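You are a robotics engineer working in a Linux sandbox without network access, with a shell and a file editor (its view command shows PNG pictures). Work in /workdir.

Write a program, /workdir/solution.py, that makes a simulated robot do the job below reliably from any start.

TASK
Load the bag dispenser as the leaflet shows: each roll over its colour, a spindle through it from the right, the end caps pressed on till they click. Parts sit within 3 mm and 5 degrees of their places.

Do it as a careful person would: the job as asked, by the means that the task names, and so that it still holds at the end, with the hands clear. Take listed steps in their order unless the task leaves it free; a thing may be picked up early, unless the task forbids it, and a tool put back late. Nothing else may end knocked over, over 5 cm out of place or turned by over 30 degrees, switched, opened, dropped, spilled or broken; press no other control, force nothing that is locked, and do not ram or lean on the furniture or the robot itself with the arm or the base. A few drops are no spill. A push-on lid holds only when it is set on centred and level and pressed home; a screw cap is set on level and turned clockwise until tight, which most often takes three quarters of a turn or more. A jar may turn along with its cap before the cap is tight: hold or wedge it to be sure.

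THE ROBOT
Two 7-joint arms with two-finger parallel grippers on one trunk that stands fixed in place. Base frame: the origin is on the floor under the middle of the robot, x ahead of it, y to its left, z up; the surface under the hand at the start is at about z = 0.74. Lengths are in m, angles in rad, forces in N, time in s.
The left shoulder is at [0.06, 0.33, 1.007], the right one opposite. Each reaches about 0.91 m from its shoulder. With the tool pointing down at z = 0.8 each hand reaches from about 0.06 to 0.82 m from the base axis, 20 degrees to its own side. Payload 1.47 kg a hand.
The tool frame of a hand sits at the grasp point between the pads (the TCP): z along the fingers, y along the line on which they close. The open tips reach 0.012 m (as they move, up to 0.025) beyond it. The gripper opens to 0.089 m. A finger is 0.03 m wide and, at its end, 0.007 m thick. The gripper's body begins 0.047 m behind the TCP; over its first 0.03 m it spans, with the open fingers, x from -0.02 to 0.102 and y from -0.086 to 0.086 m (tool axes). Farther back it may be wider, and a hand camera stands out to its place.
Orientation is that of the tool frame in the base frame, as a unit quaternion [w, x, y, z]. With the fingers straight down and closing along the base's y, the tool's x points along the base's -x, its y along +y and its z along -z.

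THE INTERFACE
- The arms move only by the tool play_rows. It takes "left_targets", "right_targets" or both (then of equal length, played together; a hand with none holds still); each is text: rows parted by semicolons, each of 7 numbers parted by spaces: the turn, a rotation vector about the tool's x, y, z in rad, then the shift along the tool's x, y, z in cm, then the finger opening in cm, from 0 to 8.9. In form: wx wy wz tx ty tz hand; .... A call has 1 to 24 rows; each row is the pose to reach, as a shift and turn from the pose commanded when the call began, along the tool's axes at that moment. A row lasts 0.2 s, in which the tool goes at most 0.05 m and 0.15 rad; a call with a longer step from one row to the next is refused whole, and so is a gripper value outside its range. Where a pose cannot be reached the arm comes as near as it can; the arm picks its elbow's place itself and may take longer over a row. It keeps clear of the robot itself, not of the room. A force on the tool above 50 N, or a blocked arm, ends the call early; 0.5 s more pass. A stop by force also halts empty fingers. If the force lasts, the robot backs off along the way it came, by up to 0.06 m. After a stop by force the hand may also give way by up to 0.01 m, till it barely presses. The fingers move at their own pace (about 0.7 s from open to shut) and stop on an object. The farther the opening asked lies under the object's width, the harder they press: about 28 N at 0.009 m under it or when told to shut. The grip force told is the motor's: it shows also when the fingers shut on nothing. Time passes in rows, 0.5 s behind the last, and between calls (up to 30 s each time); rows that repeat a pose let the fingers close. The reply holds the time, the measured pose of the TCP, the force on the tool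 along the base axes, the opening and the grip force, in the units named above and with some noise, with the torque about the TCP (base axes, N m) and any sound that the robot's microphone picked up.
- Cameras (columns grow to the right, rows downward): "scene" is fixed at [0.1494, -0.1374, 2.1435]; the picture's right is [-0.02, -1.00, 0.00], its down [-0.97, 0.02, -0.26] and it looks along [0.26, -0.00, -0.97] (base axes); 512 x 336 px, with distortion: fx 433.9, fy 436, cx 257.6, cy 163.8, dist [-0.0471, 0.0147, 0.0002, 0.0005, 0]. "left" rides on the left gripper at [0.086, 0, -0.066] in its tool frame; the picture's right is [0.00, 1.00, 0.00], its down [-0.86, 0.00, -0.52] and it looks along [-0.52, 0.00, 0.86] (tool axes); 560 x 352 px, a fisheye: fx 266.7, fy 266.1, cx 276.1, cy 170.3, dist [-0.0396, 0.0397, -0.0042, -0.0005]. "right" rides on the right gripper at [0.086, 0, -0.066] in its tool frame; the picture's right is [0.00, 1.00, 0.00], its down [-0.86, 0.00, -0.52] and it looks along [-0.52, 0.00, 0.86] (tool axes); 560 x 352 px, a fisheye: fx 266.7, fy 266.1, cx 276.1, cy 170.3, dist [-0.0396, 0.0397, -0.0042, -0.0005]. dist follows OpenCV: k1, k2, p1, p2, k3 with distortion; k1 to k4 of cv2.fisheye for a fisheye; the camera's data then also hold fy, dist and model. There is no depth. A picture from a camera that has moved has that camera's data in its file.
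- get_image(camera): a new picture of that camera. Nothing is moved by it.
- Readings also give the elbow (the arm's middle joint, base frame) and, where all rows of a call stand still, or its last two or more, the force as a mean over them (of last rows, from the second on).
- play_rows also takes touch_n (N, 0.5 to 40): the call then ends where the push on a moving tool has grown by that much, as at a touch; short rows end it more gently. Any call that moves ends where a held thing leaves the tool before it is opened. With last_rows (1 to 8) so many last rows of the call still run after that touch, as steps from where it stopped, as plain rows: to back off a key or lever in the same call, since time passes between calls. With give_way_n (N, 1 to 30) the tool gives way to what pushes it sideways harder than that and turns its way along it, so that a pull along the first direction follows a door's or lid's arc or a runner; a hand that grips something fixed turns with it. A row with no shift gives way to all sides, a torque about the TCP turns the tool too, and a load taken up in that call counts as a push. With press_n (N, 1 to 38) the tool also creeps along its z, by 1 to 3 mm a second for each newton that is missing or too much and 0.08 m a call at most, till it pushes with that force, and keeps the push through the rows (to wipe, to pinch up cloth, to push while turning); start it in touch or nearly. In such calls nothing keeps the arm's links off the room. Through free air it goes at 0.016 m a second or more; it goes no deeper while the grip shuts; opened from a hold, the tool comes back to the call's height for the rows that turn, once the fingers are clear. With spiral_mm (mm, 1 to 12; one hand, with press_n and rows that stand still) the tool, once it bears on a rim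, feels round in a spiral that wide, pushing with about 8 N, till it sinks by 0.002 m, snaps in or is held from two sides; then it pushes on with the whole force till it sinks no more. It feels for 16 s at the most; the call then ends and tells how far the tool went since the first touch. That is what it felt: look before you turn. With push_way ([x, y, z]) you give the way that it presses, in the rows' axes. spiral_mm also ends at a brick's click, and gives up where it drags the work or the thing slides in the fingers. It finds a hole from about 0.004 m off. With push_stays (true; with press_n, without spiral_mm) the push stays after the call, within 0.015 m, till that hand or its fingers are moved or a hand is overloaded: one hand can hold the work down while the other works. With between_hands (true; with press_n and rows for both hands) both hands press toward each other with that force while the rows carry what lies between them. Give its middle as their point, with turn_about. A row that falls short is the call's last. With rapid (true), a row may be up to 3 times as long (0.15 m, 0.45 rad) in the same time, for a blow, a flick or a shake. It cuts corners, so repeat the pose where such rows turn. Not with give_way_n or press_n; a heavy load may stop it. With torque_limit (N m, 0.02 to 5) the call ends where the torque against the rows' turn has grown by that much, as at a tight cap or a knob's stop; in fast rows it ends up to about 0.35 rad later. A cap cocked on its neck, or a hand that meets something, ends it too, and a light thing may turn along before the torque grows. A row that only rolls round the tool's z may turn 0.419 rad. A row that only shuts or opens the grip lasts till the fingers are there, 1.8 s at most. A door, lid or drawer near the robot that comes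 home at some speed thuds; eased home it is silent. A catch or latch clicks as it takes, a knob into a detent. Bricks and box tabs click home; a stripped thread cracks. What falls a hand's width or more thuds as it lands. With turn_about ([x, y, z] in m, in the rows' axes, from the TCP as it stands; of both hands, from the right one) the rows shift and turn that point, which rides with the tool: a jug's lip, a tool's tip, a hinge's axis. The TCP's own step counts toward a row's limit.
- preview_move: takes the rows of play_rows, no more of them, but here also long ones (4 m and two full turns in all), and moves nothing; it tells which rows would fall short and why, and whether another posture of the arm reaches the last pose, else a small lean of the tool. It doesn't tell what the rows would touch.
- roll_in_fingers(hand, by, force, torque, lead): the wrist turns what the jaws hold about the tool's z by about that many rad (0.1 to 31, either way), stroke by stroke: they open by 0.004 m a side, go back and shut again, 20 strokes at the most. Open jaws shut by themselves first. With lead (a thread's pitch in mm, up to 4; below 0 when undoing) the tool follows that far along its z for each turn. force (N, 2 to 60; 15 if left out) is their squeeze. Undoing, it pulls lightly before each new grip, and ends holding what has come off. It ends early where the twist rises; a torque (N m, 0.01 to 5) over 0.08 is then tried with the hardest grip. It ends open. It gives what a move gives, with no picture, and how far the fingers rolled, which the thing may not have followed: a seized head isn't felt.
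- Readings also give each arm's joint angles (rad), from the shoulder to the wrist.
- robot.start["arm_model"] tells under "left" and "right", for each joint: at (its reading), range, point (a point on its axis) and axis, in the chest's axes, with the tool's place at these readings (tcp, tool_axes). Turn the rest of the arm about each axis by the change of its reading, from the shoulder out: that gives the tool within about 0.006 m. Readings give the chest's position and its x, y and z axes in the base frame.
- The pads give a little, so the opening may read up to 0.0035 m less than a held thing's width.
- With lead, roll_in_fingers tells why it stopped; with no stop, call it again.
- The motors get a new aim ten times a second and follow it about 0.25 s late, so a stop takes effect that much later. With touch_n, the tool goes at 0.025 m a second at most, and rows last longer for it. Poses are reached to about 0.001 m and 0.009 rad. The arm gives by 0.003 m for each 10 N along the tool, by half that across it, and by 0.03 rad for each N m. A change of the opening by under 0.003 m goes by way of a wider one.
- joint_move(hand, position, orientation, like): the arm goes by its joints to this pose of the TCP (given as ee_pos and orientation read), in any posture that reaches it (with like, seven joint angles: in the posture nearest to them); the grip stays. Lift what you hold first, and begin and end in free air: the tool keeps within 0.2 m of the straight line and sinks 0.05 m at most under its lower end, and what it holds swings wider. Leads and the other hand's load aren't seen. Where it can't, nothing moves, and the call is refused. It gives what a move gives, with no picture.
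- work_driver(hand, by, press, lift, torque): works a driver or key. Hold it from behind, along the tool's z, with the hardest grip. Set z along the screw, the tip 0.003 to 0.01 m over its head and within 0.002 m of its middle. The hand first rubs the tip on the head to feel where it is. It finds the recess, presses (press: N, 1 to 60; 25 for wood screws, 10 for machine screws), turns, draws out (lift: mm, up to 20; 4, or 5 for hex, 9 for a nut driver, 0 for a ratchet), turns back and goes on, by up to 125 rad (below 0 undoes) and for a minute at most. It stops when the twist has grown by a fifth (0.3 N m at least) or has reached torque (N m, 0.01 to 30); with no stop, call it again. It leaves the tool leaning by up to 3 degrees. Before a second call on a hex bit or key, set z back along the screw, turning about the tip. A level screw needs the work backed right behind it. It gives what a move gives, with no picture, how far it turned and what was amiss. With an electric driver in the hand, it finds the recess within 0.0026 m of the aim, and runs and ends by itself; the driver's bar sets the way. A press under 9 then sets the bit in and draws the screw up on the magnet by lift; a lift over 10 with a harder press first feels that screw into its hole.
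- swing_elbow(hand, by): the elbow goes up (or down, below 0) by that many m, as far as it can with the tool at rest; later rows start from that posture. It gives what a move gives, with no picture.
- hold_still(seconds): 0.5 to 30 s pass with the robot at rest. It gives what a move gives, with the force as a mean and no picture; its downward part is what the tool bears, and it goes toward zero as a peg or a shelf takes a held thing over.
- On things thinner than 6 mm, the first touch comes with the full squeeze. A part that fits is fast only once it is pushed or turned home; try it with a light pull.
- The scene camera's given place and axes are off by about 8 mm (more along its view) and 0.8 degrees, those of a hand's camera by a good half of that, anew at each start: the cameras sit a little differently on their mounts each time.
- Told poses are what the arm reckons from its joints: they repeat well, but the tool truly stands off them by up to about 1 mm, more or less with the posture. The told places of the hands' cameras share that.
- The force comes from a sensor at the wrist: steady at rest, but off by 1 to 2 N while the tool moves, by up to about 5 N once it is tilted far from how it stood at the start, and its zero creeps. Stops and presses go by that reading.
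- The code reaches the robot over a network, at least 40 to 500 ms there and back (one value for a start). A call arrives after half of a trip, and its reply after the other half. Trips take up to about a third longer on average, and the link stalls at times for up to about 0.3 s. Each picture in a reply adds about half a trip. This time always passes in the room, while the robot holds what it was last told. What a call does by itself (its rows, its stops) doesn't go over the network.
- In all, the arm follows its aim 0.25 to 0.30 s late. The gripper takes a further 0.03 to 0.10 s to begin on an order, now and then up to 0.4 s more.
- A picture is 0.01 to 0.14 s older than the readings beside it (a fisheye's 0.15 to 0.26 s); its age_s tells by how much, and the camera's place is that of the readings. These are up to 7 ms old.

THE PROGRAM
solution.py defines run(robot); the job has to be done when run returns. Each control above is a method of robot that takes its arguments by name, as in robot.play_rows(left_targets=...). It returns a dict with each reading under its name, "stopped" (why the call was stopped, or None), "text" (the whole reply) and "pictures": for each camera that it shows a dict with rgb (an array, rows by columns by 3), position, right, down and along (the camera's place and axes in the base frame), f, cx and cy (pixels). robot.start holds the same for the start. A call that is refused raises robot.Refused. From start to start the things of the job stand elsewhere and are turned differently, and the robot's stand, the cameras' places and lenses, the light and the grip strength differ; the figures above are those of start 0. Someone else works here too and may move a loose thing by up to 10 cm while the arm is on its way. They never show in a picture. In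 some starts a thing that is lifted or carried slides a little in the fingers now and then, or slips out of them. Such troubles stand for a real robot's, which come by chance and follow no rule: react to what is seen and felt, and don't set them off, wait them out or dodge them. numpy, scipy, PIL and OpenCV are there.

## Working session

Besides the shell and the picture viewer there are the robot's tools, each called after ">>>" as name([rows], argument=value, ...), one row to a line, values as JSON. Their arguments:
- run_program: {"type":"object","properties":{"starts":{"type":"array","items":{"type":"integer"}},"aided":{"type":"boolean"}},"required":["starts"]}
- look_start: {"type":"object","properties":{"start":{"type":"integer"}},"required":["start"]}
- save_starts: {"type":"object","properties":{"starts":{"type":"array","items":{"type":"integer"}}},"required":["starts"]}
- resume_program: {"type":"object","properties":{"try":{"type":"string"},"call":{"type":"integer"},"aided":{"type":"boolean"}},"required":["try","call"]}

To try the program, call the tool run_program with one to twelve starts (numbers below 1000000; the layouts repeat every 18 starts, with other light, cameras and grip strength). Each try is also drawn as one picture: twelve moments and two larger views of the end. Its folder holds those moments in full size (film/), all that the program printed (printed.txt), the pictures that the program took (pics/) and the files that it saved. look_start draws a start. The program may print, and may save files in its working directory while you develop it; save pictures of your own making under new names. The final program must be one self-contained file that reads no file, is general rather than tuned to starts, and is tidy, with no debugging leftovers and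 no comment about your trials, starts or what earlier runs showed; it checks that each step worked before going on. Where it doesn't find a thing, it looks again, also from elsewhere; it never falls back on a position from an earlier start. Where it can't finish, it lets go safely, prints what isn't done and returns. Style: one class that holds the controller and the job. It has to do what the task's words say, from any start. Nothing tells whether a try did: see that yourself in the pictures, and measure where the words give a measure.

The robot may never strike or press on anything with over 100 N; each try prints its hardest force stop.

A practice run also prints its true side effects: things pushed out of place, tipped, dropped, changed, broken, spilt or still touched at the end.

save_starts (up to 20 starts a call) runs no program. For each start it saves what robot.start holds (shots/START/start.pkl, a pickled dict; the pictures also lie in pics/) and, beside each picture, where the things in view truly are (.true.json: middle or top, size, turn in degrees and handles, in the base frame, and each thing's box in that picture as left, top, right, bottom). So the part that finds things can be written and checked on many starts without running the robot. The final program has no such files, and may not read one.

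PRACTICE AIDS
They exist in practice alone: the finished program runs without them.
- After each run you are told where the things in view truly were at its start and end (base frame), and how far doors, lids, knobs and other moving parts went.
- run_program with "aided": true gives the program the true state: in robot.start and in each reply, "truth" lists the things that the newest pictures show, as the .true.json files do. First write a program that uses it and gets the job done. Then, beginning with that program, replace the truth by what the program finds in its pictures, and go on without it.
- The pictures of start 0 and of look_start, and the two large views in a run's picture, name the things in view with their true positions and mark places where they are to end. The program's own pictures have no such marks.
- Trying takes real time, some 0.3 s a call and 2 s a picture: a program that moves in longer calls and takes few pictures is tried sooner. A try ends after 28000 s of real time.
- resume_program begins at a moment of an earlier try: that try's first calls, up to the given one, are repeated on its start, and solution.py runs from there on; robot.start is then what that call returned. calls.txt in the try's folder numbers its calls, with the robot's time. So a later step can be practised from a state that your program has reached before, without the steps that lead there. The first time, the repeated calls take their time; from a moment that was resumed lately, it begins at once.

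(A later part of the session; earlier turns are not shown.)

```bash
cd /workdir && sed -n 1,420p parts/4_job.py
```

```text
class DispenserLoader:
    """Drives the two arms and loads the dispenser. A step that goes wrong raises RuntimeError and is tried anew."""

    def __init__(self, robot):
        self.robot = robot
        self.troubles = (RuntimeError, robot.Refused)
        self.reading = robot.start
        self.heard = ''
        chest = np.array(robot.start['chest position']) * 1000
        self.hands = {name: SimpleNamespace(name=name, side=side, shoulder=chest + (60, 330 * side, 0), opening=89,
                                            mount=np.eye(4), dispenser=None, held=None, grasp=None)
                      for name, side in (('left', 1), ('right', -1))}
        for hand in self.hands.values():
            hand.aim = self.tool(hand)
        self.table = box(shift(z=TABLE_Z), (0, 1500), (-1500, 1500), (-200, 0))
        self.low_things = box(shift(z=TABLE_Z), (0, 1500), (-1500, 1500), (-200, 55))
        self.dispenser = None
        self.fixtures = []
        self.colours = {}
        self.seated = {}
        self.loose = []
        self.last_place = None
        self.failed_grasps = []

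    # ------------------------------------------------------------ the controller

    def tool(self, hand):
        pose = shift(*np.array(self.reading[f'{hand.name}_ee_pos']) * 1000)
        pose[:3, :3] = Rotation.from_quat(np.roll(self.reading[f'{hand.name}_orientation'], -1)).as_matrix()
        return pose

    def width(self, hand):
        return self.reading[f'{hand.name}_width'] * 1000

    def joint(self, hand, number):
        return np.degrees(self.reading[f'{hand.name}_joint angles'][number - 1])

    def force(self, hand):
        return np.array(self.reading[f'{hand.name}_ft_force'])

    def play(self, hand, poses, touch=0):
        """Takes the tool through these poses. Tells whether a touch of that many N ended the move."""
        for first in range(0, len(poses), 24):
            part = poses[first:first + 24]
            steps = [inv(hand.aim) @ pose for pose in part]
            rows = ';'.join(' '.join(f'{value:.5f}' for value in (*rotation_vector(step), *step[:3, 3] / 10,
                                                                   hand.opening / 10)) for step in steps)
            self.reading = self.robot.play_rows(**{f'{hand.name}_targets': rows}, **{'touch_n': touch} if touch else {})
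            self.heard += str(self.reading.get('heard') or '')
            stopped, tool = self.reading['stopped'], self.tool(hand)
            distance, angle = difference(tool, part[-1])
            # The arm gives by about 1 mm for each N, so a lighter push than the touch may leave it short.
            arrived = not stopped and max(distance / 6, angle / 2) < 1 + touch / 4
            # Rows count from the commanded pose, which isn't told: it is reckoned, and drawn towards the readings.
            # A stop leaves both arms commanded to where they stand.
            hand.aim = mix(part[-1], tool, 1 if not arrived else 0 if touch else 0.3)
            for other in self.hands.values() if stopped else ():
                other.aim = self.tool(other)
            self.check_grips()
            if stopped and touch and 'changed by' in stopped:
                return True
            if not arrived:
                raise RuntimeError(f'the {hand.name} hand did not get there: {stopped or "out of reach"}')
        return False

    def check_grips(self):
        for hand in self.hands.values():
            if hand.held and self.width(hand) < hand.grasp.width - 7:
                kind, hand.held = hand.held.kind, None
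                self.last_place = self.tool(hand)[:3, 3]
                raise RuntimeError(f'the {kind} slipped out of the {hand.name} hand')

    def move(self, hand, goal, step=30, touch=0):
        return self.play(hand, glide(hand.aim, goal, step=step) + [goal], touch)

    def settle(self, hand, goal):
        """Takes out what is left of the way to the goal."""
        for allowed in (0.5, 1):
            distance, angle = difference(self.tool(hand), goal)
            if distance > allowed or angle > allowed / 2.5:
                self.move(hand, goal)

    def ease_off(self, hand):
        """Takes away the push that is left where the arm has given."""
        if difference(self.tool(hand), hand.aim)[0] > 2:
            self.move(hand, self.tool(hand))

    def set_fingers(self, hand, opening):
        hand.opening = opening
        self.play(hand, [hand.aim] * 2)

    def obstacles(self, but=None):
        parts = [part for part in [*self.seated.values(), *self.loose] if part is not but]
        return [self.table] + self.fixtures + [solid for part in parts for solid in part_solids(part, 1)]

    def bulk(self, hand):
        """Points on the hand and on what it holds, in the tool's frame."""
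        if not hand.held:
            return hand_points(hand.opening)
        load = part_solids(make_part(hand.held.kind, None, hand.grasp.grip))
        return np.vstack([hand_points(hand.grasp.width)] + [skin(solid, 12) for solid in load])

    def route(self, hand, goal):
        """Poses that lead up, across and down to the goal, as low and as direct as is safe; None if none do."""
        start, points = hand.aim, self.bulk(hand)
        solids = [self.low_things] + self.obstacles()
        x, y, z, w = Rotation.from_matrix(goal[:3, :3] @ start[:3, :3].T).as_quat()
        spin = np.degrees(2 * np.arctan2(z, w))
        spin += 360 * round((hand.side * (posture(hand, goal)[1] - self.joint(hand, 7)) - spin) / 360)
        inward = unit((hand.shoulder - (start[:3, 3] + goal[:3, 3]) / 2) * (1, 0.3, 0))
        options = itertools.product(range(TABLE_Z + 80, TABLE_Z + 400, 20), (0, 60, 120, 200))
        fallback = (-np.inf, None)
        for height, detour in sorted(options, key=lambda option: option[0] + 0.6 * option[1]):
            first, last = (shift(z=max(0, height - pose[2, 3])) @ pose for pose in (start, goal))
            across = glide(first, last, spin, step=min(40, norm(last[:3, 3] - first[:3, 3]) / (1 + detour / 12) + 1))
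            bulges = np.sin(np.linspace(0, np.pi, len(across) + 1)[1:]) * detour
            across = [shift(*inward * bulge) @ pose for pose, bulge in zip(across, bulges)]
            across = [p for a, b in zip([first] + across, across) for p in glide(a, b, step=42)]
            margin = 640 - max(posture(hand, pose)[0] for pose in across)
            for pose in [first] + across:
                if margin > fallback[0]:
                    margin = min(margin, clearance(apply(pose, points), solids) - 12)
            if margin > fallback[0]:
                fallback = margin, glide(start, first) + across + glide(last, goal) + [goal]
            if margin >= 0:
                break
        return fallback[1] if fallback[0] > -9 else None

    def travel(self, hand, goal, opening=None, aside=True):
        """Goes through free air to the goal, once the other hand is out of the way."""
        if hand.held:
            self.draw_out(hand)
        if aside:
            self.park(self.hands['left' if hand.name == 'right' else 'right'])
        hand.opening = hand.opening if opening is None else opening
        if 57 < abs(self.joint(hand, 3)) < 100:
            self.reading = self.robot.swing_elbow(hand=hand.name, by=0.2)
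        poses = self.route(hand, goal)
        if poses is None:
            in_the_open = shift(*(440, 120 * hand.side, TABLE_Z + 220) - goal[:3, 3]) @ goal
            self.play(hand, self.route(hand, in_the_open) or [])
            poses = self.route(hand, goal)
        if poses is None:
            raise RuntimeError(f'there is no clear way for the {hand.name} hand')
        self.play(hand, poses)

    def park(self, hand):
        place = np.array([380, 510 * hand.side, TABLE_Z + 260])
        if norm(self.tool(hand)[:3, 3] - place) > 20:
            poses = [shift(*place) @ tool_turn(heading, 0) for heading in range(0, 360, 15)]
            self.travel(hand, min(poses, key=lambda pose: self.effort(hand, pose)), aside=False)

    def unwind(self, hand):
        """Takes an arm whose shoulder has flipped over back to its usual posture."""
        if abs(self.joint(hand, 3)) > 100:
            self.park(hand)
            first, second, third, *rest = self.reading[f'{hand.name}_joint angles']
            like = [first - math.copysign(math.pi, first), -second, third - math.copysign(math.pi, third), *rest]
            with contextlib.suppress(self.robot.Refused):
                self.reading = self.robot.joint_move(hand=hand.name, position=self.reading[f'{hand.name}_ee_pos'],
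                                                     orientation=self.reading[f'{hand.name}_orientation'], like=like)
            hand.aim = self.tool(hand)

    def effort(self, hand, pose, cheap_turn=120):
        """The strain, with a cost for folding the arm tightly and for turning the wrist."""
        stretch, roll = posture(hand, pose)
        return strain(hand, pose) + (max(0, 320 - stretch) / 40) ** 2 + abs(roll - self.joint(hand, 7)) / cheap_turn

    # ------------------------------------------------------------ looking

    def look(self, hand):
        picture = self.robot.get_image(camera=hand.name)['pictures'][hand.name]
        return make_view(picture, hand.mount, self.tool(hand), self.width(hand))

    def look_at(self, hand, target, distance, others=(), axis=None):
        """A view of the target, from another side than the other views, and along the axis if one is given.
        The other hand takes it where this one can't."""
        solids = [self.low_things] + self.obstacles()
        options = []
        for user, heading, lean, swing in itertools.product(self.hands.values(), range(0, 360, 15), (-15, 0, 15),
                                                            (0, 15, 30)):
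            pose = looking_pose(user, target, heading, lean, distance, 25, swing)
            cost = self.effort(user, pose) + (abs(lean) + swing) / 40 + 6 * (user is not hand) + 12 * bool(user.held)
            if np.isfinite(cost):
                eye = apply(pose, CAMERA_IN_TOOL)
                sight = unit(target - eye)
                cost += 10 * hidden(eye, target + np.vstack([np.eye(3), -np.eye(3)[:2]]) * 12, self.fixtures).mean()
                cost += sum(max(0, sight @ unit(target - view.pose[:3, 3]) - 0.78) * 25 for view in others)
                cost += 0 if axis is None else max(0, 0.62 - abs(sight @ axis)) * 30
                options.append((cost, user, pose))
        for _, user, pose in sorted(options, key=lambda option: option[0]):
            if clearance(apply(pose, self.bulk(user) if user.held else hand_points(89)), solids) > 12:
                self.travel(user, pose, None if user.held else 89)
                return self.look(user)
        return None

    def find_dispenser(self):
        """Finds the dispenser by the three labels on its floor, first from where the hands stand."""
        at_start = (make_view(self.robot.start['pictures'][name], np.eye(4), self.tool(hand), self.width(hand))
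                    for name, hand in self.hands.items())
        elsewhere = (self.look_at(self.hands['left' if y > 0 else 'right'], np.array([x, y, TABLE_Z]), 460)
                     for x in (520, 620) for y in (-100, 100, -300, 300))
        for view in filter(None, itertools.chain(at_start, elsewhere)):
            for pose in likely_poses([view], 'dispenser', 'label', np.array([550, 0]), 450, [LABEL_Z], 0.45)[:2]:
                dispenser = make_part('dispenser', 'label', shift(z=-LABEL_Z) @ pose)
                fit_edges(dispenser, [view], [], (10, 10, 8, 0, 0, 3), (6, 4, 2, 1))
                middles = apply(dispenser.pose, [(slot, y, LABEL_Z) for slot in SLOTS for y in (-30, 0, 30)])
                colours = {slot: self.label_colour(view, dispenser.pose, slot) for slot in SLOTS}
                if dispenser.quality > 0.9 and visible(view, middles, []).all() and len(set(colours.values())) == 3:
                    dispenser.pose[2, 3] = TABLE_Z
                    self.dispenser, self.colours = dispenser.pose, colours
                    return
        raise RuntimeError('the dispenser was not found')

    @staticmethod
    def label_colour(view, dispenser, slot):
        pixels = project(view, apply(dispenser, [(slot + x, y, LABEL_Z) for x in (-15, 15) for y in range(-30, 31, 5)]))
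        red, green, blue = (np.median(sample(view.rgb[..., k], pixels)) for k in range(3))
        return 'black' if max(green, blue) < 1.25 * red else 'green' if green > blue else 'blue'

    def calibrate(self, hand):
        """Views the labels from all round, which gives the camera's true mount and the dispenser's exact place."""
        views = []
        out = self.dispenser[:3, 3] - hand.shoulder
        for x, z, around, lean, distance, off_axis in (
                (150, 60, 38, 10, 440, 33), (150, 60, 60, 10, 440, 33), (0, 0, 120, -15, 240, 15),
                (0, 0, 180, -25, 255, 35), (0, 0, 240, 0, 235, 12), (0, 0, 295, 0, 215, 10)):
            heading = np.degrees(np.arctan2(out[1], out[0])) + hand.side * around
            for swing in (0, 8, 16, 24):
                pose = looking_pose(hand, apply(self.dispenser, (x, 0, z)), heading, lean, distance, off_axis, swing)
                if strain(hand, pose) < 3.5 and clearance(apply(pose, self.bulk(hand)), self.obstacles()) > 12:
                    self.travel(hand, pose)
                    views.append(self.look(hand))
                    break
        if len(views) < 3:
            raise RuntimeError(f'the {hand.name} hand cannot see the dispenser from enough sides')
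        dispenser = make_part('dispenser', 'label', self.dispenser)
        correction = fit_edges(dispenser, views, dispenser_solids(self.dispenser), (10, 10, 0.3, 0, 0, 3),
                               (12, 9, 6, 4, 2, 1, 1, 1), (6, 6, 6, 0.6, 0.6, 0.6))
        if dispenser.quality < 0.8:
            raise RuntimeError(f'the {hand.name} camera does not confirm the dispenser')
        hand.mount = hand.mount @ correction
        hand.dispenser = self.dispenser = dispenser.pose
        return views

    def survey(self):
        """Finds the dispenser, calibrates both cameras on it, and finds the leaflet that stands behind it."""
        self.find_dispenser()
        behind = box(self.dispenser @ shift(130) @ turn('y', 20), (0, 400), (-400, 400), (-200, 290))
        self.fixtures = dispenser_solids(self.dispenser) + [behind]
        leaflet = None
        for name in ('right', 'left'):
            views = self.calibrate(self.hands[name])
            leaflet = leaflet or find_leaflet(views[:2], self.dispenser)
            self.fixtures = dispenser_solids(self.dispenser) + [leaflet or behind]

    def is_seated_there(self, position):
        return any(norm(part.pose[:3, 3] - position) < 20 for part in self.seated.values())

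    def shaft_direction(self, knob, views):
        """Where the shaft leaves this knob; None if it has none and so is a cap. Close to a hole, none need be seen."""
        if abs(knob.pose[2, 0]) > 0.65 or all(('spindle', slot) in self.seated for slot in SLOTS):
            return None
        holes, inward = apply(self.dispenser, [(slot, -WALL_OUTSIDE, HOLE_Z) for slot in SLOTS]), self.dispenser[:3, 1]
        for way in holes - knob.pose[:3, 3]:
            if 0 < way @ inward < 60 and norm(np.cross(way, inward)) < 6 + way @ inward / 5:
                return unit(way + 30 * inward)
        return find_shaft(knob, views, self.fixtures, holes)

    def find_parts(self, views, centre):
        """All loose parts around the centre that these views show."""
        parts = []
        for colour in ROLL_COLOURS:
            rolls = [fit_part(make_part('roll', colour, pose), views, self.fixtures, (15, 15, 15, 0, 12, 15),
                              (16, 12, 8, 5, 3, 2, 1, 1))
                     for pose in likely_poses(views, 'roll', colour, centre, 170, (25, 45, 65, 85, 105), 0.3)[:2]]
            parts += sorted((roll for roll in rolls if roll.quality > 0.5), key=lambda roll: -roll.quality)[:1]
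        for pose in likely_poses(views, 'octagon', 'orange', centre, 130, range(13, 100, 8), 0.58):
            if self.is_seated_there(pose[:3, 3]) or any(norm(p.pose[:3, 3] - pose[:3, 3]) < 22 for p in parts):
                continue
            part = fit_octagon(pose[:3, 3], views, self.fixtures)
            if part.quality < 0.7:
                continue
            axis = self.shaft_direction(part, views)
            if axis is not None:
                part.pose = frame(part.pose[:3, 3], axis, part.pose[:3, 2])
                fit_part(part, views, self.fixtures, (3, 3, 3, 10, 0, 0), (2, 1, 1))
            else:
                part.kind = 'cap'
            parts.append(part)
        return [part for part in parts if not self.is_seated_there(part.pose[:3, 3])]

    def inspect(self, kind, colour, spot):
        """Looks closely at what lies at the spot; gives the part of this kind that is nearest to it."""
        hand, views, axis = self.hands[KINDS[kind].hand], [], None
        for _ in range(4):
            view = self.look_at(hand, spot, 270 if kind == 'roll' else 205, views[-2:], axis)
            if view is None:
                return None
            views.append(view)
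            if len(views) < 2:
                continue
            self.loose = self.find_parts(views[-3:], spot)
            wanted = [part for part in self.loose if (part.kind, part.colour) == (kind, colour)]
            if not wanted:
                if len(views) > 2:
                    return None
                continue
            part = min(wanted, key=lambda part: norm(part.pose[:3, 3] - spot))
            spot, axis = part.pose[:3, 3], part.pose[:3, 0]
            if kind == 'spindle' and len(views) < 3:
                axis = unit(np.cross(axis, UP))
            elif kind != 'cap':
                return part
            elif side := bore_side(part, views, self.fixtures):
                part.pose = part.pose @ turn('z', 90 - 90 * side)
                return fit_part(part, views[-3:], self.fixtures, (3, 3, 3, 5, 5, 5), (2, 1, 1))
        return None

    def sightings(self, kind, colour, slot):
        """Yields loose parts of this kind, searching the table from where one is most likely to be."""
        likely = apply(self.dispenser, (slot, {'roll': 300, 'spindle': -350, 'cap': 150}[kind], 0))
        likely = likely if self.last_place is None else self.last_place * (1, 1, 0) + UP * TABLE_Z
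        spots = apply(self.dispenser, [(x, y, 0) for x in (-170, 10, 150) for y in (-520, -280, 0, 250, 500)])
        spots = [likely] + sorted(spots, key=lambda spot: norm(spot - likely))
        for spot in spots:
            view = self.look_at(self.hands[KINDS[kind].hand], spot, 370)
            if view is None:
                continue
            shape, heights = ('roll', (27, 60)) if kind == 'roll' else ('octagon', (17, 57))
            places = [pose[:3, 3] for pose in likely_poses([view], shape, colour, spot, 320, heights, 0.42)]
            places = [place for place in places if self.may_be(kind, colour, place, view)]
            for place in sorted(places, key=lambda place: norm(place - likely))[:3]:
                part = self.inspect(kind, colour, place)
                if part:
                    yield part

    def may_be(self, kind, colour, place, view):
        """Whether a patch of the right colour is worth a closer look."""
        if not visible(view, place[None], self.fixtures[-1:])[0]:
            return False
        sight = unit(place - view.pose[:3, 3])
        return not any(norm(np.cross(part.pose[:3, 3] - place, sight)) < 24
                       for part in self.seated.values() if part.colour == colour)

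    def measure_held(self, hand):
        """Looks how the part lies in the fingers, since it may have slid."""
        view, tool, grip = self.look(hand), self.tool(hand), hand.grasp.grip
        part = make_part(hand.held.kind, hand.held.colour, tool @ grip)
        if part.kind == 'roll':
            slides, pitches, spread = range(-9, 10, 3), (-6, 0, 6), (4, 0.7, 4, 0, 6, 0.3)
        else:
            slides, pitches, spread = (-3, 0, 3), (0,), (1.5, 0.5, 3, 0, 2 * (part.kind == 'cap'), 0)
        guesses = [inv(grip) @ shift(x, 0, z) @ grip @ turn('y', pitch)
                   for x in slides for z in range(-3, 13, 3) for pitch in pitches]
        part = fit_near(part, guesses, [view], [], spread)
        if part.quality > 0.5:
            hand.grasp.grip = inv(tool) @ part.pose

    def seat_error(self, hand, view, kind, slot):
        """How far a part is off its seat, in the dispenser's axes; infinite if the view doesn't show it there."""
        home = seat_pose(hand.dispenser, kind, slot)
        solids = self.fixtures + [solid for other in self.seated.values() for solid in part_solids(other)
                                  if other.kind == 'roll' and norm(other.pose[:3, 3] - home[:3, 3]) > 30]
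        if kind == 'roll':
            guesses, spread = [shift(x, y) for x in (-3, 0, 3) for y in (-2, 0, 2)], (3, 2, 0.25, 0, 0.2, 1)
        else:
            guesses = [shift(x) @ turn('x', spin) for x in (-9, -6, -3, 0) for spin in (-15, 0, 15)]
            spread = (3, 1, 0.25, 8, 0.2, 0.3)
        part = fit_near(make_part(kind, self.colour(kind, slot), home), guesses, [view], solids, spread)
        error = (part.pose[:3, 3] - home[:3, 3]) @ hand.dispenser[:3, :3]
        return error if part.quality > 0.6 and norm(error[::2]) < 5 else np.full(3, np.inf)

    def colour(self, kind, slot):
        return self.colours[slot] if kind == 'roll' else 'orange'

    # ------------------------------------------------------------ taking and setting down

    def seats(self, hand, kind, slot):
        """The poses in which a part may go into its seat, each with the way from where it starts."""
        home = shift(z=(HOLE_Z - AXIS_Z) * (kind == 'spindle')) @ seat_pose(hand.dispenser, kind, slot)
        way = {'roll': -55 * UP, 'spindle': (SPINDLE_TIP - 2.5) * home[:3, 0], 'cap': 25 * home[:3, 0]}[kind]
        return [SimpleNamespace(cost=abs(tilt) / 20, pose=home @ turn('z', end) @ turn('x', tilt), way=way)
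                for end in ((0, 180) if kind == 'roll' else (0,)) for tilt in (0, -10, 10, -20, 20, -30, 30, -38, 38)]

    def free_places(self, hand, kind):
        """Poses on the bare table in which a part is easy to take."""
        side = -1 if kind == 'spindle' else 1
        wish = apply(self.dispenser, (-130, 380 * side if kind == 'spindle' else 190, 0))
        view = self.look_at(hand, wish, 370)
        length = {'roll': (-85, 85), 'spindle': (-45, SPINDLE_TIP + 10), 'cap': (-45, 30)}[kind]
        footprint = np.array([(x, y, 0) for x in np.arange(*length, 8) for y in range(-52, 53, 8)])
        places = []
        for x, y in sorted(itertools.product(range(-120, 181, 20), range(-200, 201, 20)), key=norm):
            pose = shift(*wish + (x, y, 0)) @ turn('z', -90 * side)
            points = apply(pose, footprint)
            if view and len(places) < 4 and looks_bare(view, points).all() and clearance(points, self.fixtures) > 10:
                places.append(shift(z=KINDS[kind].width / 2) @ pose)
        turns = {'roll': [(0, turn('z', end) @ turn('x', tilt)) for end in (0, 180) for tilt in (0, -20, 20)],
                 'spindle': [(0, turn('y', 3))],
                 'cap': [(abs(pitch) / 5, shift(z=3 * (pitch != 0)) @ turn('y', pitch))
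                         for pitch in (0, -12, 12, -25, 25)]}[kind]
        return [SimpleNamespace(cost=cost + abs(yaw) / 30, pose=place @ turn('z', yaw) @ extra, way=-50 * UP)
                for place in places for cost, extra in turns for yaw in ((0, -35, 35) if kind == 'cap' else (0,))]

    def best_goal(self, hand, grasp, goals, solids):
        """The cheapest of the goals that the hand can reach with this grasp and leave again, and its cost."""
        shut, opened = hand_points(grasp.width), hand_points(grasp.opening)
        best, least = None, np.inf
        costs = [goal.cost + (0 if grasp.tilt is None else 35 * abs(goal.pose[2, 1] - grasp.tilt)) for goal in goals]
        for cost, goal in sorted(zip(costs, goals), key=lambda option: option[0]):
            if cost >= least:
                break
            tool = goal.pose @ inv(grasp.grip)
            before, after = shift(*-goal.way) @ tool, tool @ shift(z=-45)
            cost += max(strain(hand, tool), strain(hand, before))
            cost += 0 if tool[2, 2] < -0.45 else np.inf
            if cost < least:
                gap = 30
                for pose, points in ((tool, shut), (tool, opened), (before, shut), (after, opened),
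```

```bash
cd /workdir && sed -n 420,806p parts/4_job.py
```

```text
                for pose, points in ((tool, shut), (tool, opened), (before, shut), (after, opened),
                                     (shift(*-goal.way / 2) @ tool, shut), (tool @ shift(z=-20), opened)):
                    gap = min(gap, clearance(apply(pose, points), solids)) if gap > 0 else gap
                cost += tightness(gap)
            if cost < least:
                best, least = goal, cost
        return best, least

    def best_grasp(self, hand, part, goals, makeshift=False):
        """The cheapest grasp that is clear where the part lies and at one of the goals, and its cost."""
        around = self.obstacles(but=part)
        near = around + self.supports(part)
        best, least, onward = None, np.inf, {}
        for grasp in grasps(part, makeshift):
            if grasp.cost >= least:
                break
            cost = grasp.cost + max(self.effort(hand, grasp.tool, 400), strain(hand, grasp.tool @ shift(z=-60)))
            cost += sum(5 for tool in self.failed_grasps if np.all(np.less(difference(tool, grasp.tool), (12, 25))))
            hold = id(grasp.grip), grasp.tilt
            if cost + onward.get(hold, 0) >= least:
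                continue
            gap = clearance(apply(grasp.tool, hand_points(grasp.width)), around)
            for back in (0, 20, 40, 60):
                points = apply(grasp.tool @ shift(z=-back), hand_points(grasp.opening))
                gap = min(gap, clearance(points, near if grasp.width > 10 else around)) if gap > 0 else gap
            cost += tightness(gap)
            if cost < least and hold not in onward:
                onward[hold] = self.best_goal(hand, grasp, goals, around)[1]
            if cost < least and cost + onward[hold] < least:
                best, least = grasp, cost + onward[hold]
        return best, least

    @staticmethod
    def supports(part):
        """The part itself and what it may rest on: a board with ribs, or the posts under a shaft."""
        level = frame(part.pose[:3, 3], part.pose[:3, 0])
        if part.kind == 'roll':
            return part_solids(part) + [box(level, (-60, 60), (-70, 70), (-40, -20))]
        if part.kind == 'spindle':
            return [box(level, (14, SPINDLE_TIP), (-14, 14), (-20, 3))]
        return []

    def take(self, hand, part, grasp):
        """Takes the part, after a last look from just above it."""
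        self.last_place = part.pose[:3, 3]
        self.failed_grasps.append(grasp.tool)
        self.travel(hand, grasp.tool @ shift(z=-60), grasp.opening)
        before, turning = part.pose, 0 if part.kind == 'spindle' else 3
        if not self.is_seated_there(before[:3, 3]):
            fit_part(part, [self.look(hand)], self.fixtures, (2, 2, 0.3, 0, 0, turning), (4, 2, 1, 1))
            if part.quality < 0.5 or difference(before, part.pose)[0] > 6:
                self.failed_grasps.pop()
                raise RuntimeError(f'the {part.kind} is no longer where it was')
        goal = part.pose @ inv(before) @ grasp.tool
        self.settle(hand, goal @ shift(z=-35))
        if self.move(hand, goal, step=10, touch=5):
            short = (inv(self.tool(hand)) @ goal)[2, 3]
            self.move(hand, self.tool(hand) @ shift(z=-1 if short < 4 else short - 60))
            if short >= 4:
                raise RuntimeError(f'the fingers met something on the way down to the {part.kind}')
        self.set_fingers(hand, 0)
        if abs(self.width(hand) - grasp.width) > 4:
            self.set_fingers(hand, grasp.opening)
            self.move(hand, self.tool(hand) @ shift(z=-60), step=20)
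            raise RuntimeError(f'the fingers did not close on the {part.kind} as they should')
        off = (inv(self.tool(hand)) @ goal)[:3, 3]
        grasp.grip = shift(off[0], 0, off[2]) @ grasp.grip
        hand.held, hand.grasp = part, grasp
        self.failed_grasps.pop()
        self.loose = [other for other in self.loose if other is not part]

    def release(self, hand):
        """Opens the fingers, at first by so little that a round part can't roll off, and draws them back."""
        hand.held = None
        self.ease_off(hand)
        self.set_fingers(hand, self.width(hand) + 2.5)
        self.set_fingers(hand, hand.grasp.opening)
        self.move(hand, self.tool(hand) @ shift(z=-60), step=20)

    def draw_out(self, hand):
        """Draws a held spindle or cap off the dispenser if it is on it, and lets it go if it is fast there."""
        kind, pose = hand.held.kind, self.tool(hand) @ hand.grasp.grip
        x, y, z = apply(inv(self.dispenser) @ pose, (SPINDLE_TIP if kind == 'spindle' else 10, 0, 0))
        depth = y + WALL_OUTSIDE if kind == 'spindle' else SPINDLE_TIP - KNOB_Y - y
        if kind != 'roll' and abs(x) < 90 and abs(z - HOLE_Z) < 15 and -4 < depth < (175 if kind == 'spindle' else 16):
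            out = shift(*np.maximum(-pose[:3, 0], (-1, -1, 0)) * (depth + 16)) @ self.tool(hand)
            self.move(hand, out, step=5, touch=20)
            if difference(self.tool(hand), out)[0] > 12:
                self.release(hand)
                raise RuntimeError(f'the {kind} is fast on the dispenser')

    def approach(self, hand, goals):
        """Brings the held part to where its way to the best goal starts, and returns that goal."""
        goal = self.best_goal(hand, hand.grasp, goals, self.obstacles())[0]
        if goal is None:
            raise RuntimeError(f'the {hand.held.kind} cannot be brought to its place in this grip')
        self.travel(hand, shift(*-goal.way) @ goal.pose @ inv(hand.grasp.grip))
        return goal

    def line_up(self, hand, goal):
        """Puts the held part exactly at the start of its way, as it now lies in the fingers."""
        self.measure_held(hand)
        self.settle(hand, shift(*-goal.way) @ goal.pose @ inv(hand.grasp.grip))

    def advance(self, hand, goal, beyond, touch=0, step=5):
        """Moves the held part along its way, till a touch or to so far beyond the goal. Tells how much is left."""
        direction = unit(goal.way)
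        tool = goal.pose @ inv(hand.grasp.grip)
        self.move(hand, shift(*direction * beyond) @ tool, step, touch)
        return (tool[:3, 3] - self.tool(hand)[:3, 3]) @ direction

    def set_down(self, hand, places=None):
        """Lays what the hand holds on the bare table, or else back where it was taken from."""
        places = places or self.free_places(hand, hand.held.kind)
        if self.best_goal(hand, hand.grasp, places, self.obstacles())[0]:
            goal = self.approach(hand, places)
        else:
            goal = SimpleNamespace(pose=hand.grasp.tool @ hand.grasp.grip, way=60 * hand.grasp.tool[:3, 2])
            self.travel(hand, hand.grasp.tool @ shift(z=-60))
        self.advance(hand, goal, 1, touch=4)
        self.last_place = goal.pose[:3, 3]
        self.release(hand)

    def fetch(self, kind, colour, slot, relays=3):
        """Finds a part and takes it in a grip that suits its seat, if need be after laying it somewhere better."""
        own = self.hands[KINDS[kind].hand]
        other = self.hands['left' if own.name == 'right' else 'right']
        for part in self.sightings(kind, colour, slot):
            for hand in (own, other) if kind == 'roll' else (own,):
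                grasp, cost = self.best_grasp(hand, part, self.seats(hand, kind, slot))
                if cost < 14:
                    self.take(hand, part, grasp)
                    return hand
            places = self.free_places(own, kind) if relays else []
            hand, grasp, _ = min(((hand, *self.best_grasp(hand, part, places, makeshift=True)) for hand in (own, other)),
                                 key=lambda option: option[2])
            if grasp:
                self.take(hand, part, grasp)
                self.set_down(hand, places)
                return self.fetch(kind, colour, slot, relays - 1)
        raise RuntimeError(f'no {kind} was found that can be taken')

    # ------------------------------------------------------------ the three steps

    def seat_roll(self, hand, slot):
        goal = self.approach(hand, self.seats(hand, 'roll', slot))
        for _ in range(3):
            self.line_up(hand, goal)
            if self.advance(hand, goal, 4, touch=4, step=8) < 3.5:
                return self.bed_roll(hand)
            self.advance(hand, goal, -norm(goal.way), step=20)
        raise RuntimeError('the roll does not go down into its cradle')

    def bed_roll(self, hand):
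        """Feels for the walls and the cradle's sides with the roll, and lets it go in the middle between them."""
        middle = shift(z=1.5) @ self.tool(hand)
        for direction in (hand.dispenser[:3, 1], hand.dispenser[:3, 0]):
            stops = []
            for reach in (14, -14):
                self.move(hand, middle)
                if self.move(hand, shift(*direction * reach) @ middle, step=2, touch=3):
                    stops.append((self.tool(hand)[:3, 3] - middle[:3, 3]) @ direction)
            print('  [stops', np.array(stops))
            if len(stops) == 2:
                middle = shift(*direction * np.mean(stops)) @ middle
        self.move(hand, middle)
        self.settle(hand, middle)
        self.move(hand, shift(z=-6) @ middle, step=1, touch=8)
        self.release(hand)

    def aim_spindle(self, hand, goal):
        """Looks where the hole and the spindle's tip are, and corrects the goal and the grip by that."""
        for _ in range(8):
            hole = frame(goal.pose[:3, 3] + unit(goal.way) * (KNOB_Y - WALL_OUTSIDE), goal.way)
            low = frame(goal.pose[:3, 3] - goal.way, goal.way - 2.5 * UP, goal.pose[:3, 2])
            self.settle(hand, low @ inv(hand.grasp.grip))
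            offsets = tip_and_hole(self.look(hand), self.tool(hand) @ hand.grasp.grip, hole)
            if offsets is None:
                return
            self.bend_grip(hand, offsets[0])
            if abs(hand.grasp.grip[1, 0]) * SPINDLE_TIP > 10:
                break
            if norm(offsets[0] - offsets[1]) < 2.7:
                goal.pose = shift(*offsets[1]) @ goal.pose
                return
        raise RuntimeError('the spindle\'s tip is not seen before the hole')

    def bend_grip(self, hand, tip_offset, knob_offset=0):
        """Takes the held spindle's ends to be off by this much from where they were thought to be."""
        spindle = self.tool(hand) @ hand.grasp.grip
        axis = spindle[:3, 0] * SPINDLE_TIP + tip_offset - knob_offset
        hand.grasp.grip = inv(self.tool(hand)) @ frame(spindle[:3, 3] + knob_offset, axis, spindle[:3, 2])

    def feel_in(self, hand, goal, back, through, offset):
        """Pushes the tip, set off sideways and up by the offset, from back mm short of home to through mm short."""
        grip = hand.grasp.grip
        self.bend_grip(hand, frame((0, 0, 0), goal.way)[:3, 1:3] @ offset)
        self.settle(hand, shift(*-unit(goal.way) * back) @ goal.pose @ inv(hand.grasp.grip))
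        if self.advance(hand, goal, -through, touch=5) < max(through, 0) + 4:
            return True
        self.advance(hand, goal, -back)
        hand.grasp.grip = grip
        return False

    def seat_spindle(self, hand, slot):
        goal = self.approach(hand, self.seats(hand, 'spindle', slot))
        length, direction, knob_offset = norm(goal.way), unit(goal.way), np.zeros(3)
        cross = np.array([(0, 0), (0, -1), (0, 1), (1, 0), (-1, 0)])
        for offset in [(0, 0), *cross * 2, *cross * 3.5]:
            self.line_up(hand, goal)
            self.aim_spindle(hand, goal)
            self.bend_grip(hand, 0, knob_offset)
            free = self.force(hand)
            if not self.feel_in(hand, goal, length, length - 28, offset):
                continue
            blocked = self.advance(hand, goal, -24, touch=8, step=20) > 28
            # A shaft that bears on the first hole's rim shows that the knob is off the line of the holes.
            push = np.cross(direction, np.cross(self.force(hand) - free, direction))
            bears = norm(push) > 1.5
            tries = [] if blocked else cross[:1 if bears else 5] * 3
            if any(self.feel_in(hand, goal, 24, -3, offset) for offset in tries):
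                return self.release(hand)
            self.advance(hand, goal, -length, step=20)
            knob_offset -= 1.5 * bears * unit(push)
        raise RuntimeError('the spindle does not go through')

    def back_spindle(self, slot):
        """Presses the knob against its wall with the right hand's shut fingertips, so that the spindle stays in."""
        hand = self.hands['right']
        home = seat_pose(hand.dispenser, 'spindle', slot)
        tool = home @ shift(-10) @ tool_turn(0, 12) @ shift(15.5, 0, 1 - fingertip(0))
        self.travel(hand, shift(*-22 * home[:3, 0]) @ tool, 0, aside=False)
        if not self.move(hand, shift(*9 * home[:3, 0]) @ tool, step=5, touch=4):
            raise RuntimeError('the spindle\'s knob was not felt')
        self.press_knob(home[:3, 0])

    def press_knob(self, direction):
        hand = self.hands['right']
        self.move(hand, shift(*12 * direction) @ self.tool(hand), step=3, touch=35)

    def seat_cap(self, hand, slot):
        goal = self.approach(hand, self.seats(hand, 'cap', slot))
        backing = self.hands['right']
        try:
            self.back_spindle(slot)
            across = frame((0, 0, 0), goal.way)[:3, 1:3]
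            for offset in ((0, 0), (0, -2), (0, 2), (2, 0), (-2, 0)):
                aim = SimpleNamespace(pose=shift(*across @ offset) @ goal.pose, way=goal.way)
                self.line_up(hand, aim)
                if self.press_cap(hand, aim):
                    return self.release(hand)
                self.advance(hand, aim, -norm(aim.way), step=10)
                self.press_knob(-unit(goal.way))
            raise RuntimeError('the cap does not click on')
        finally:
            self.move(backing, shift(*unit(goal.way) * 20) @ self.tool(backing))

    def press_cap(self, hand, goal):
        """Presses the cap on. Tells whether it clicked, or else is home and stands a light pull."""
        self.heard = ''
        short = self.advance(hand, goal, 9, touch=35, step=3)
        self.ease_off(hand)
        if 'snap' in self.heard:
            return True
        pulled = shift(*-unit(goal.way) * 7) @ self.tool(hand)
        return short < 3 and self.move(hand, pulled, step=1, touch=3) and 'pop' not in self.heard

    def centre_roll(self, slot):
        """Measures a roll against the knobs and caps around it, and beds it anew if it is off the middle."""
        hand, views = self.hands['left'], []
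        home, roll = seat_pose(hand.dispenser, 'roll', slot), self.seated['roll', slot]
        for _ in range(4):
            view = self.look_at(hand, home[:3, 3], 230, views[-1:])
            if view is None:
                break
            error = self.seat_error(hand, view, 'roll', slot)
            if np.isinf(error[0]):
                views.append(view)
                continue
            marks = [self.seat_error(hand, view, *seat) for seat in self.seated if seat[0] != 'roll']
            marks = [mark for mark in marks if np.isfinite(mark[0])]
            across, along, _ = error - (np.median(marks, 0) if marks else 0)
            print('  [centre', slot, error, np.array([across, along]))
            if np.hypot(across, along) < 2.2:
                return
            roll.pose = shift(*hand.dispenser[:3, :3] @ error) @ home
            grasp = self.best_grasp(hand, roll, self.seats(hand, 'roll', slot))[0]
            if grasp is None:
                break
            self.take(hand, roll, grasp)
            try:
                self.bed_roll(hand)
            finally:
                if hand.held:
                    self.release(hand)
        print(f'The {roll.colour} roll was not seen exactly in the middle of its cradle.')

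    def check(self, kind, slot):
        """Looks whether a part is in its seat, and pushes home a spindle that stands a little out."""
        hand = self.hands[KINDS[kind].hand]
        home = seat_pose(hand.dispenser, kind, slot)
        self.seated.pop((kind, slot), None)
        views = []
        for _ in range(3):
            view = self.look_at(hand, home[:3, 3], 210 if kind == 'roll' else 180, views[-2:])
            if view is None:
                break
            error = abs(self.seat_error(hand, view, kind, slot)[1])
            if error < (7 if kind == 'roll' else 2.7):
                self.seated[kind, slot] = make_part(kind, self.colour(kind, slot), home)
                return True
            views.append(view)
            if kind == 'spindle' and np.isfinite(error):
                self.back_spindle(slot)
                self.move(hand, shift(*-20 * home[:3, 0]) @ self.tool(hand))
        return False

    def load(self, kind, slot):
        """Gets one part into its seat, trying anew after each mishap."""
        seat = {'roll': self.seat_roll, 'spindle': self.seat_spindle, 'cap': self.seat_cap}[kind]
        home = seat_pose(self.dispenser, kind, slot)[:3, 3]
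        self.last_place, self.failed_grasps = None, []
        for _ in range(10):
            try:
                self.put_away()
                if self.last_place is not None and norm(self.last_place - home) < 8 and self.check(kind, slot):
                    return
                seat(self.fetch(kind, self.colour(kind, slot), slot), slot)
                self.last_place = home
            except self.troubles as trouble:
                print(f'Trying again: {trouble}.')

    def put_away(self):
        for hand in self.hands.values():
            if hand.held:
                self.set_down(hand)
        for hand in self.hands.values():
            self.unwind(hand)

    def attempt(self, step, *arguments):
        """Runs a step, up to three times if it goes wrong. Tells whether it ran through."""
        for _ in range(3):
            try:
                step(*arguments)
                return True
            except self.troubles as trouble:
                print(f'That did not work: {trouble}.')
        return False

    def load_all(self):
        """Loads what is missing, in the leaflet's order, and leaves out what has nothing to go on."""
        for kind, needs, slots in (('roll', None, SLOTS[::-1]), ('spindle', 'roll', SLOTS), ('cap', 'spindle', SLOTS)):
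            for slot in slots:
                if (kind, slot) not in self.seated and (needs is None or (needs, slot) in self.seated):
                    self.load(kind, slot)

    def check_all(self, kind):
        for slot in SLOTS:
            if (kind, slot) in self.seated:
                self.attempt(self.check, kind, slot)

    def stand_clear(self, hand):
        """Lets go of what the hand still holds, once it rests on something, and takes the hand aside."""
        if hand.held:
            self.move(hand, shift(z=TABLE_Z + 15 - hand.aim[2, 3]) @ hand.aim, step=5, touch=4)
            self.release(hand)
        self.park(hand)

    def run(self):
        if self.attempt(self.survey):
            self.load_all()
            self.check_all('cap')
            self.load_all()
            self.attempt(self.put_away)
            for slot in SLOTS:
                if ('roll', slot) in self.seated:
                    self.attempt(self.centre_roll, slot)
            self.check_all('spindle')
        for hand in self.hands.values():
            self.attempt(self.stand_clear, hand)
        missing = [f'{place} {kind}' for kind in KINDS for place, slot in zip(('front', 'middle', 'back'), SLOTS)
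                   if (kind, slot) not in self.seated]
        print(f'Not done, or not seen in its place: {", ".join(missing)}.' if missing else 'The dispenser is loaded.')


def run(robot):
    DispenserLoader(robot).run()
```

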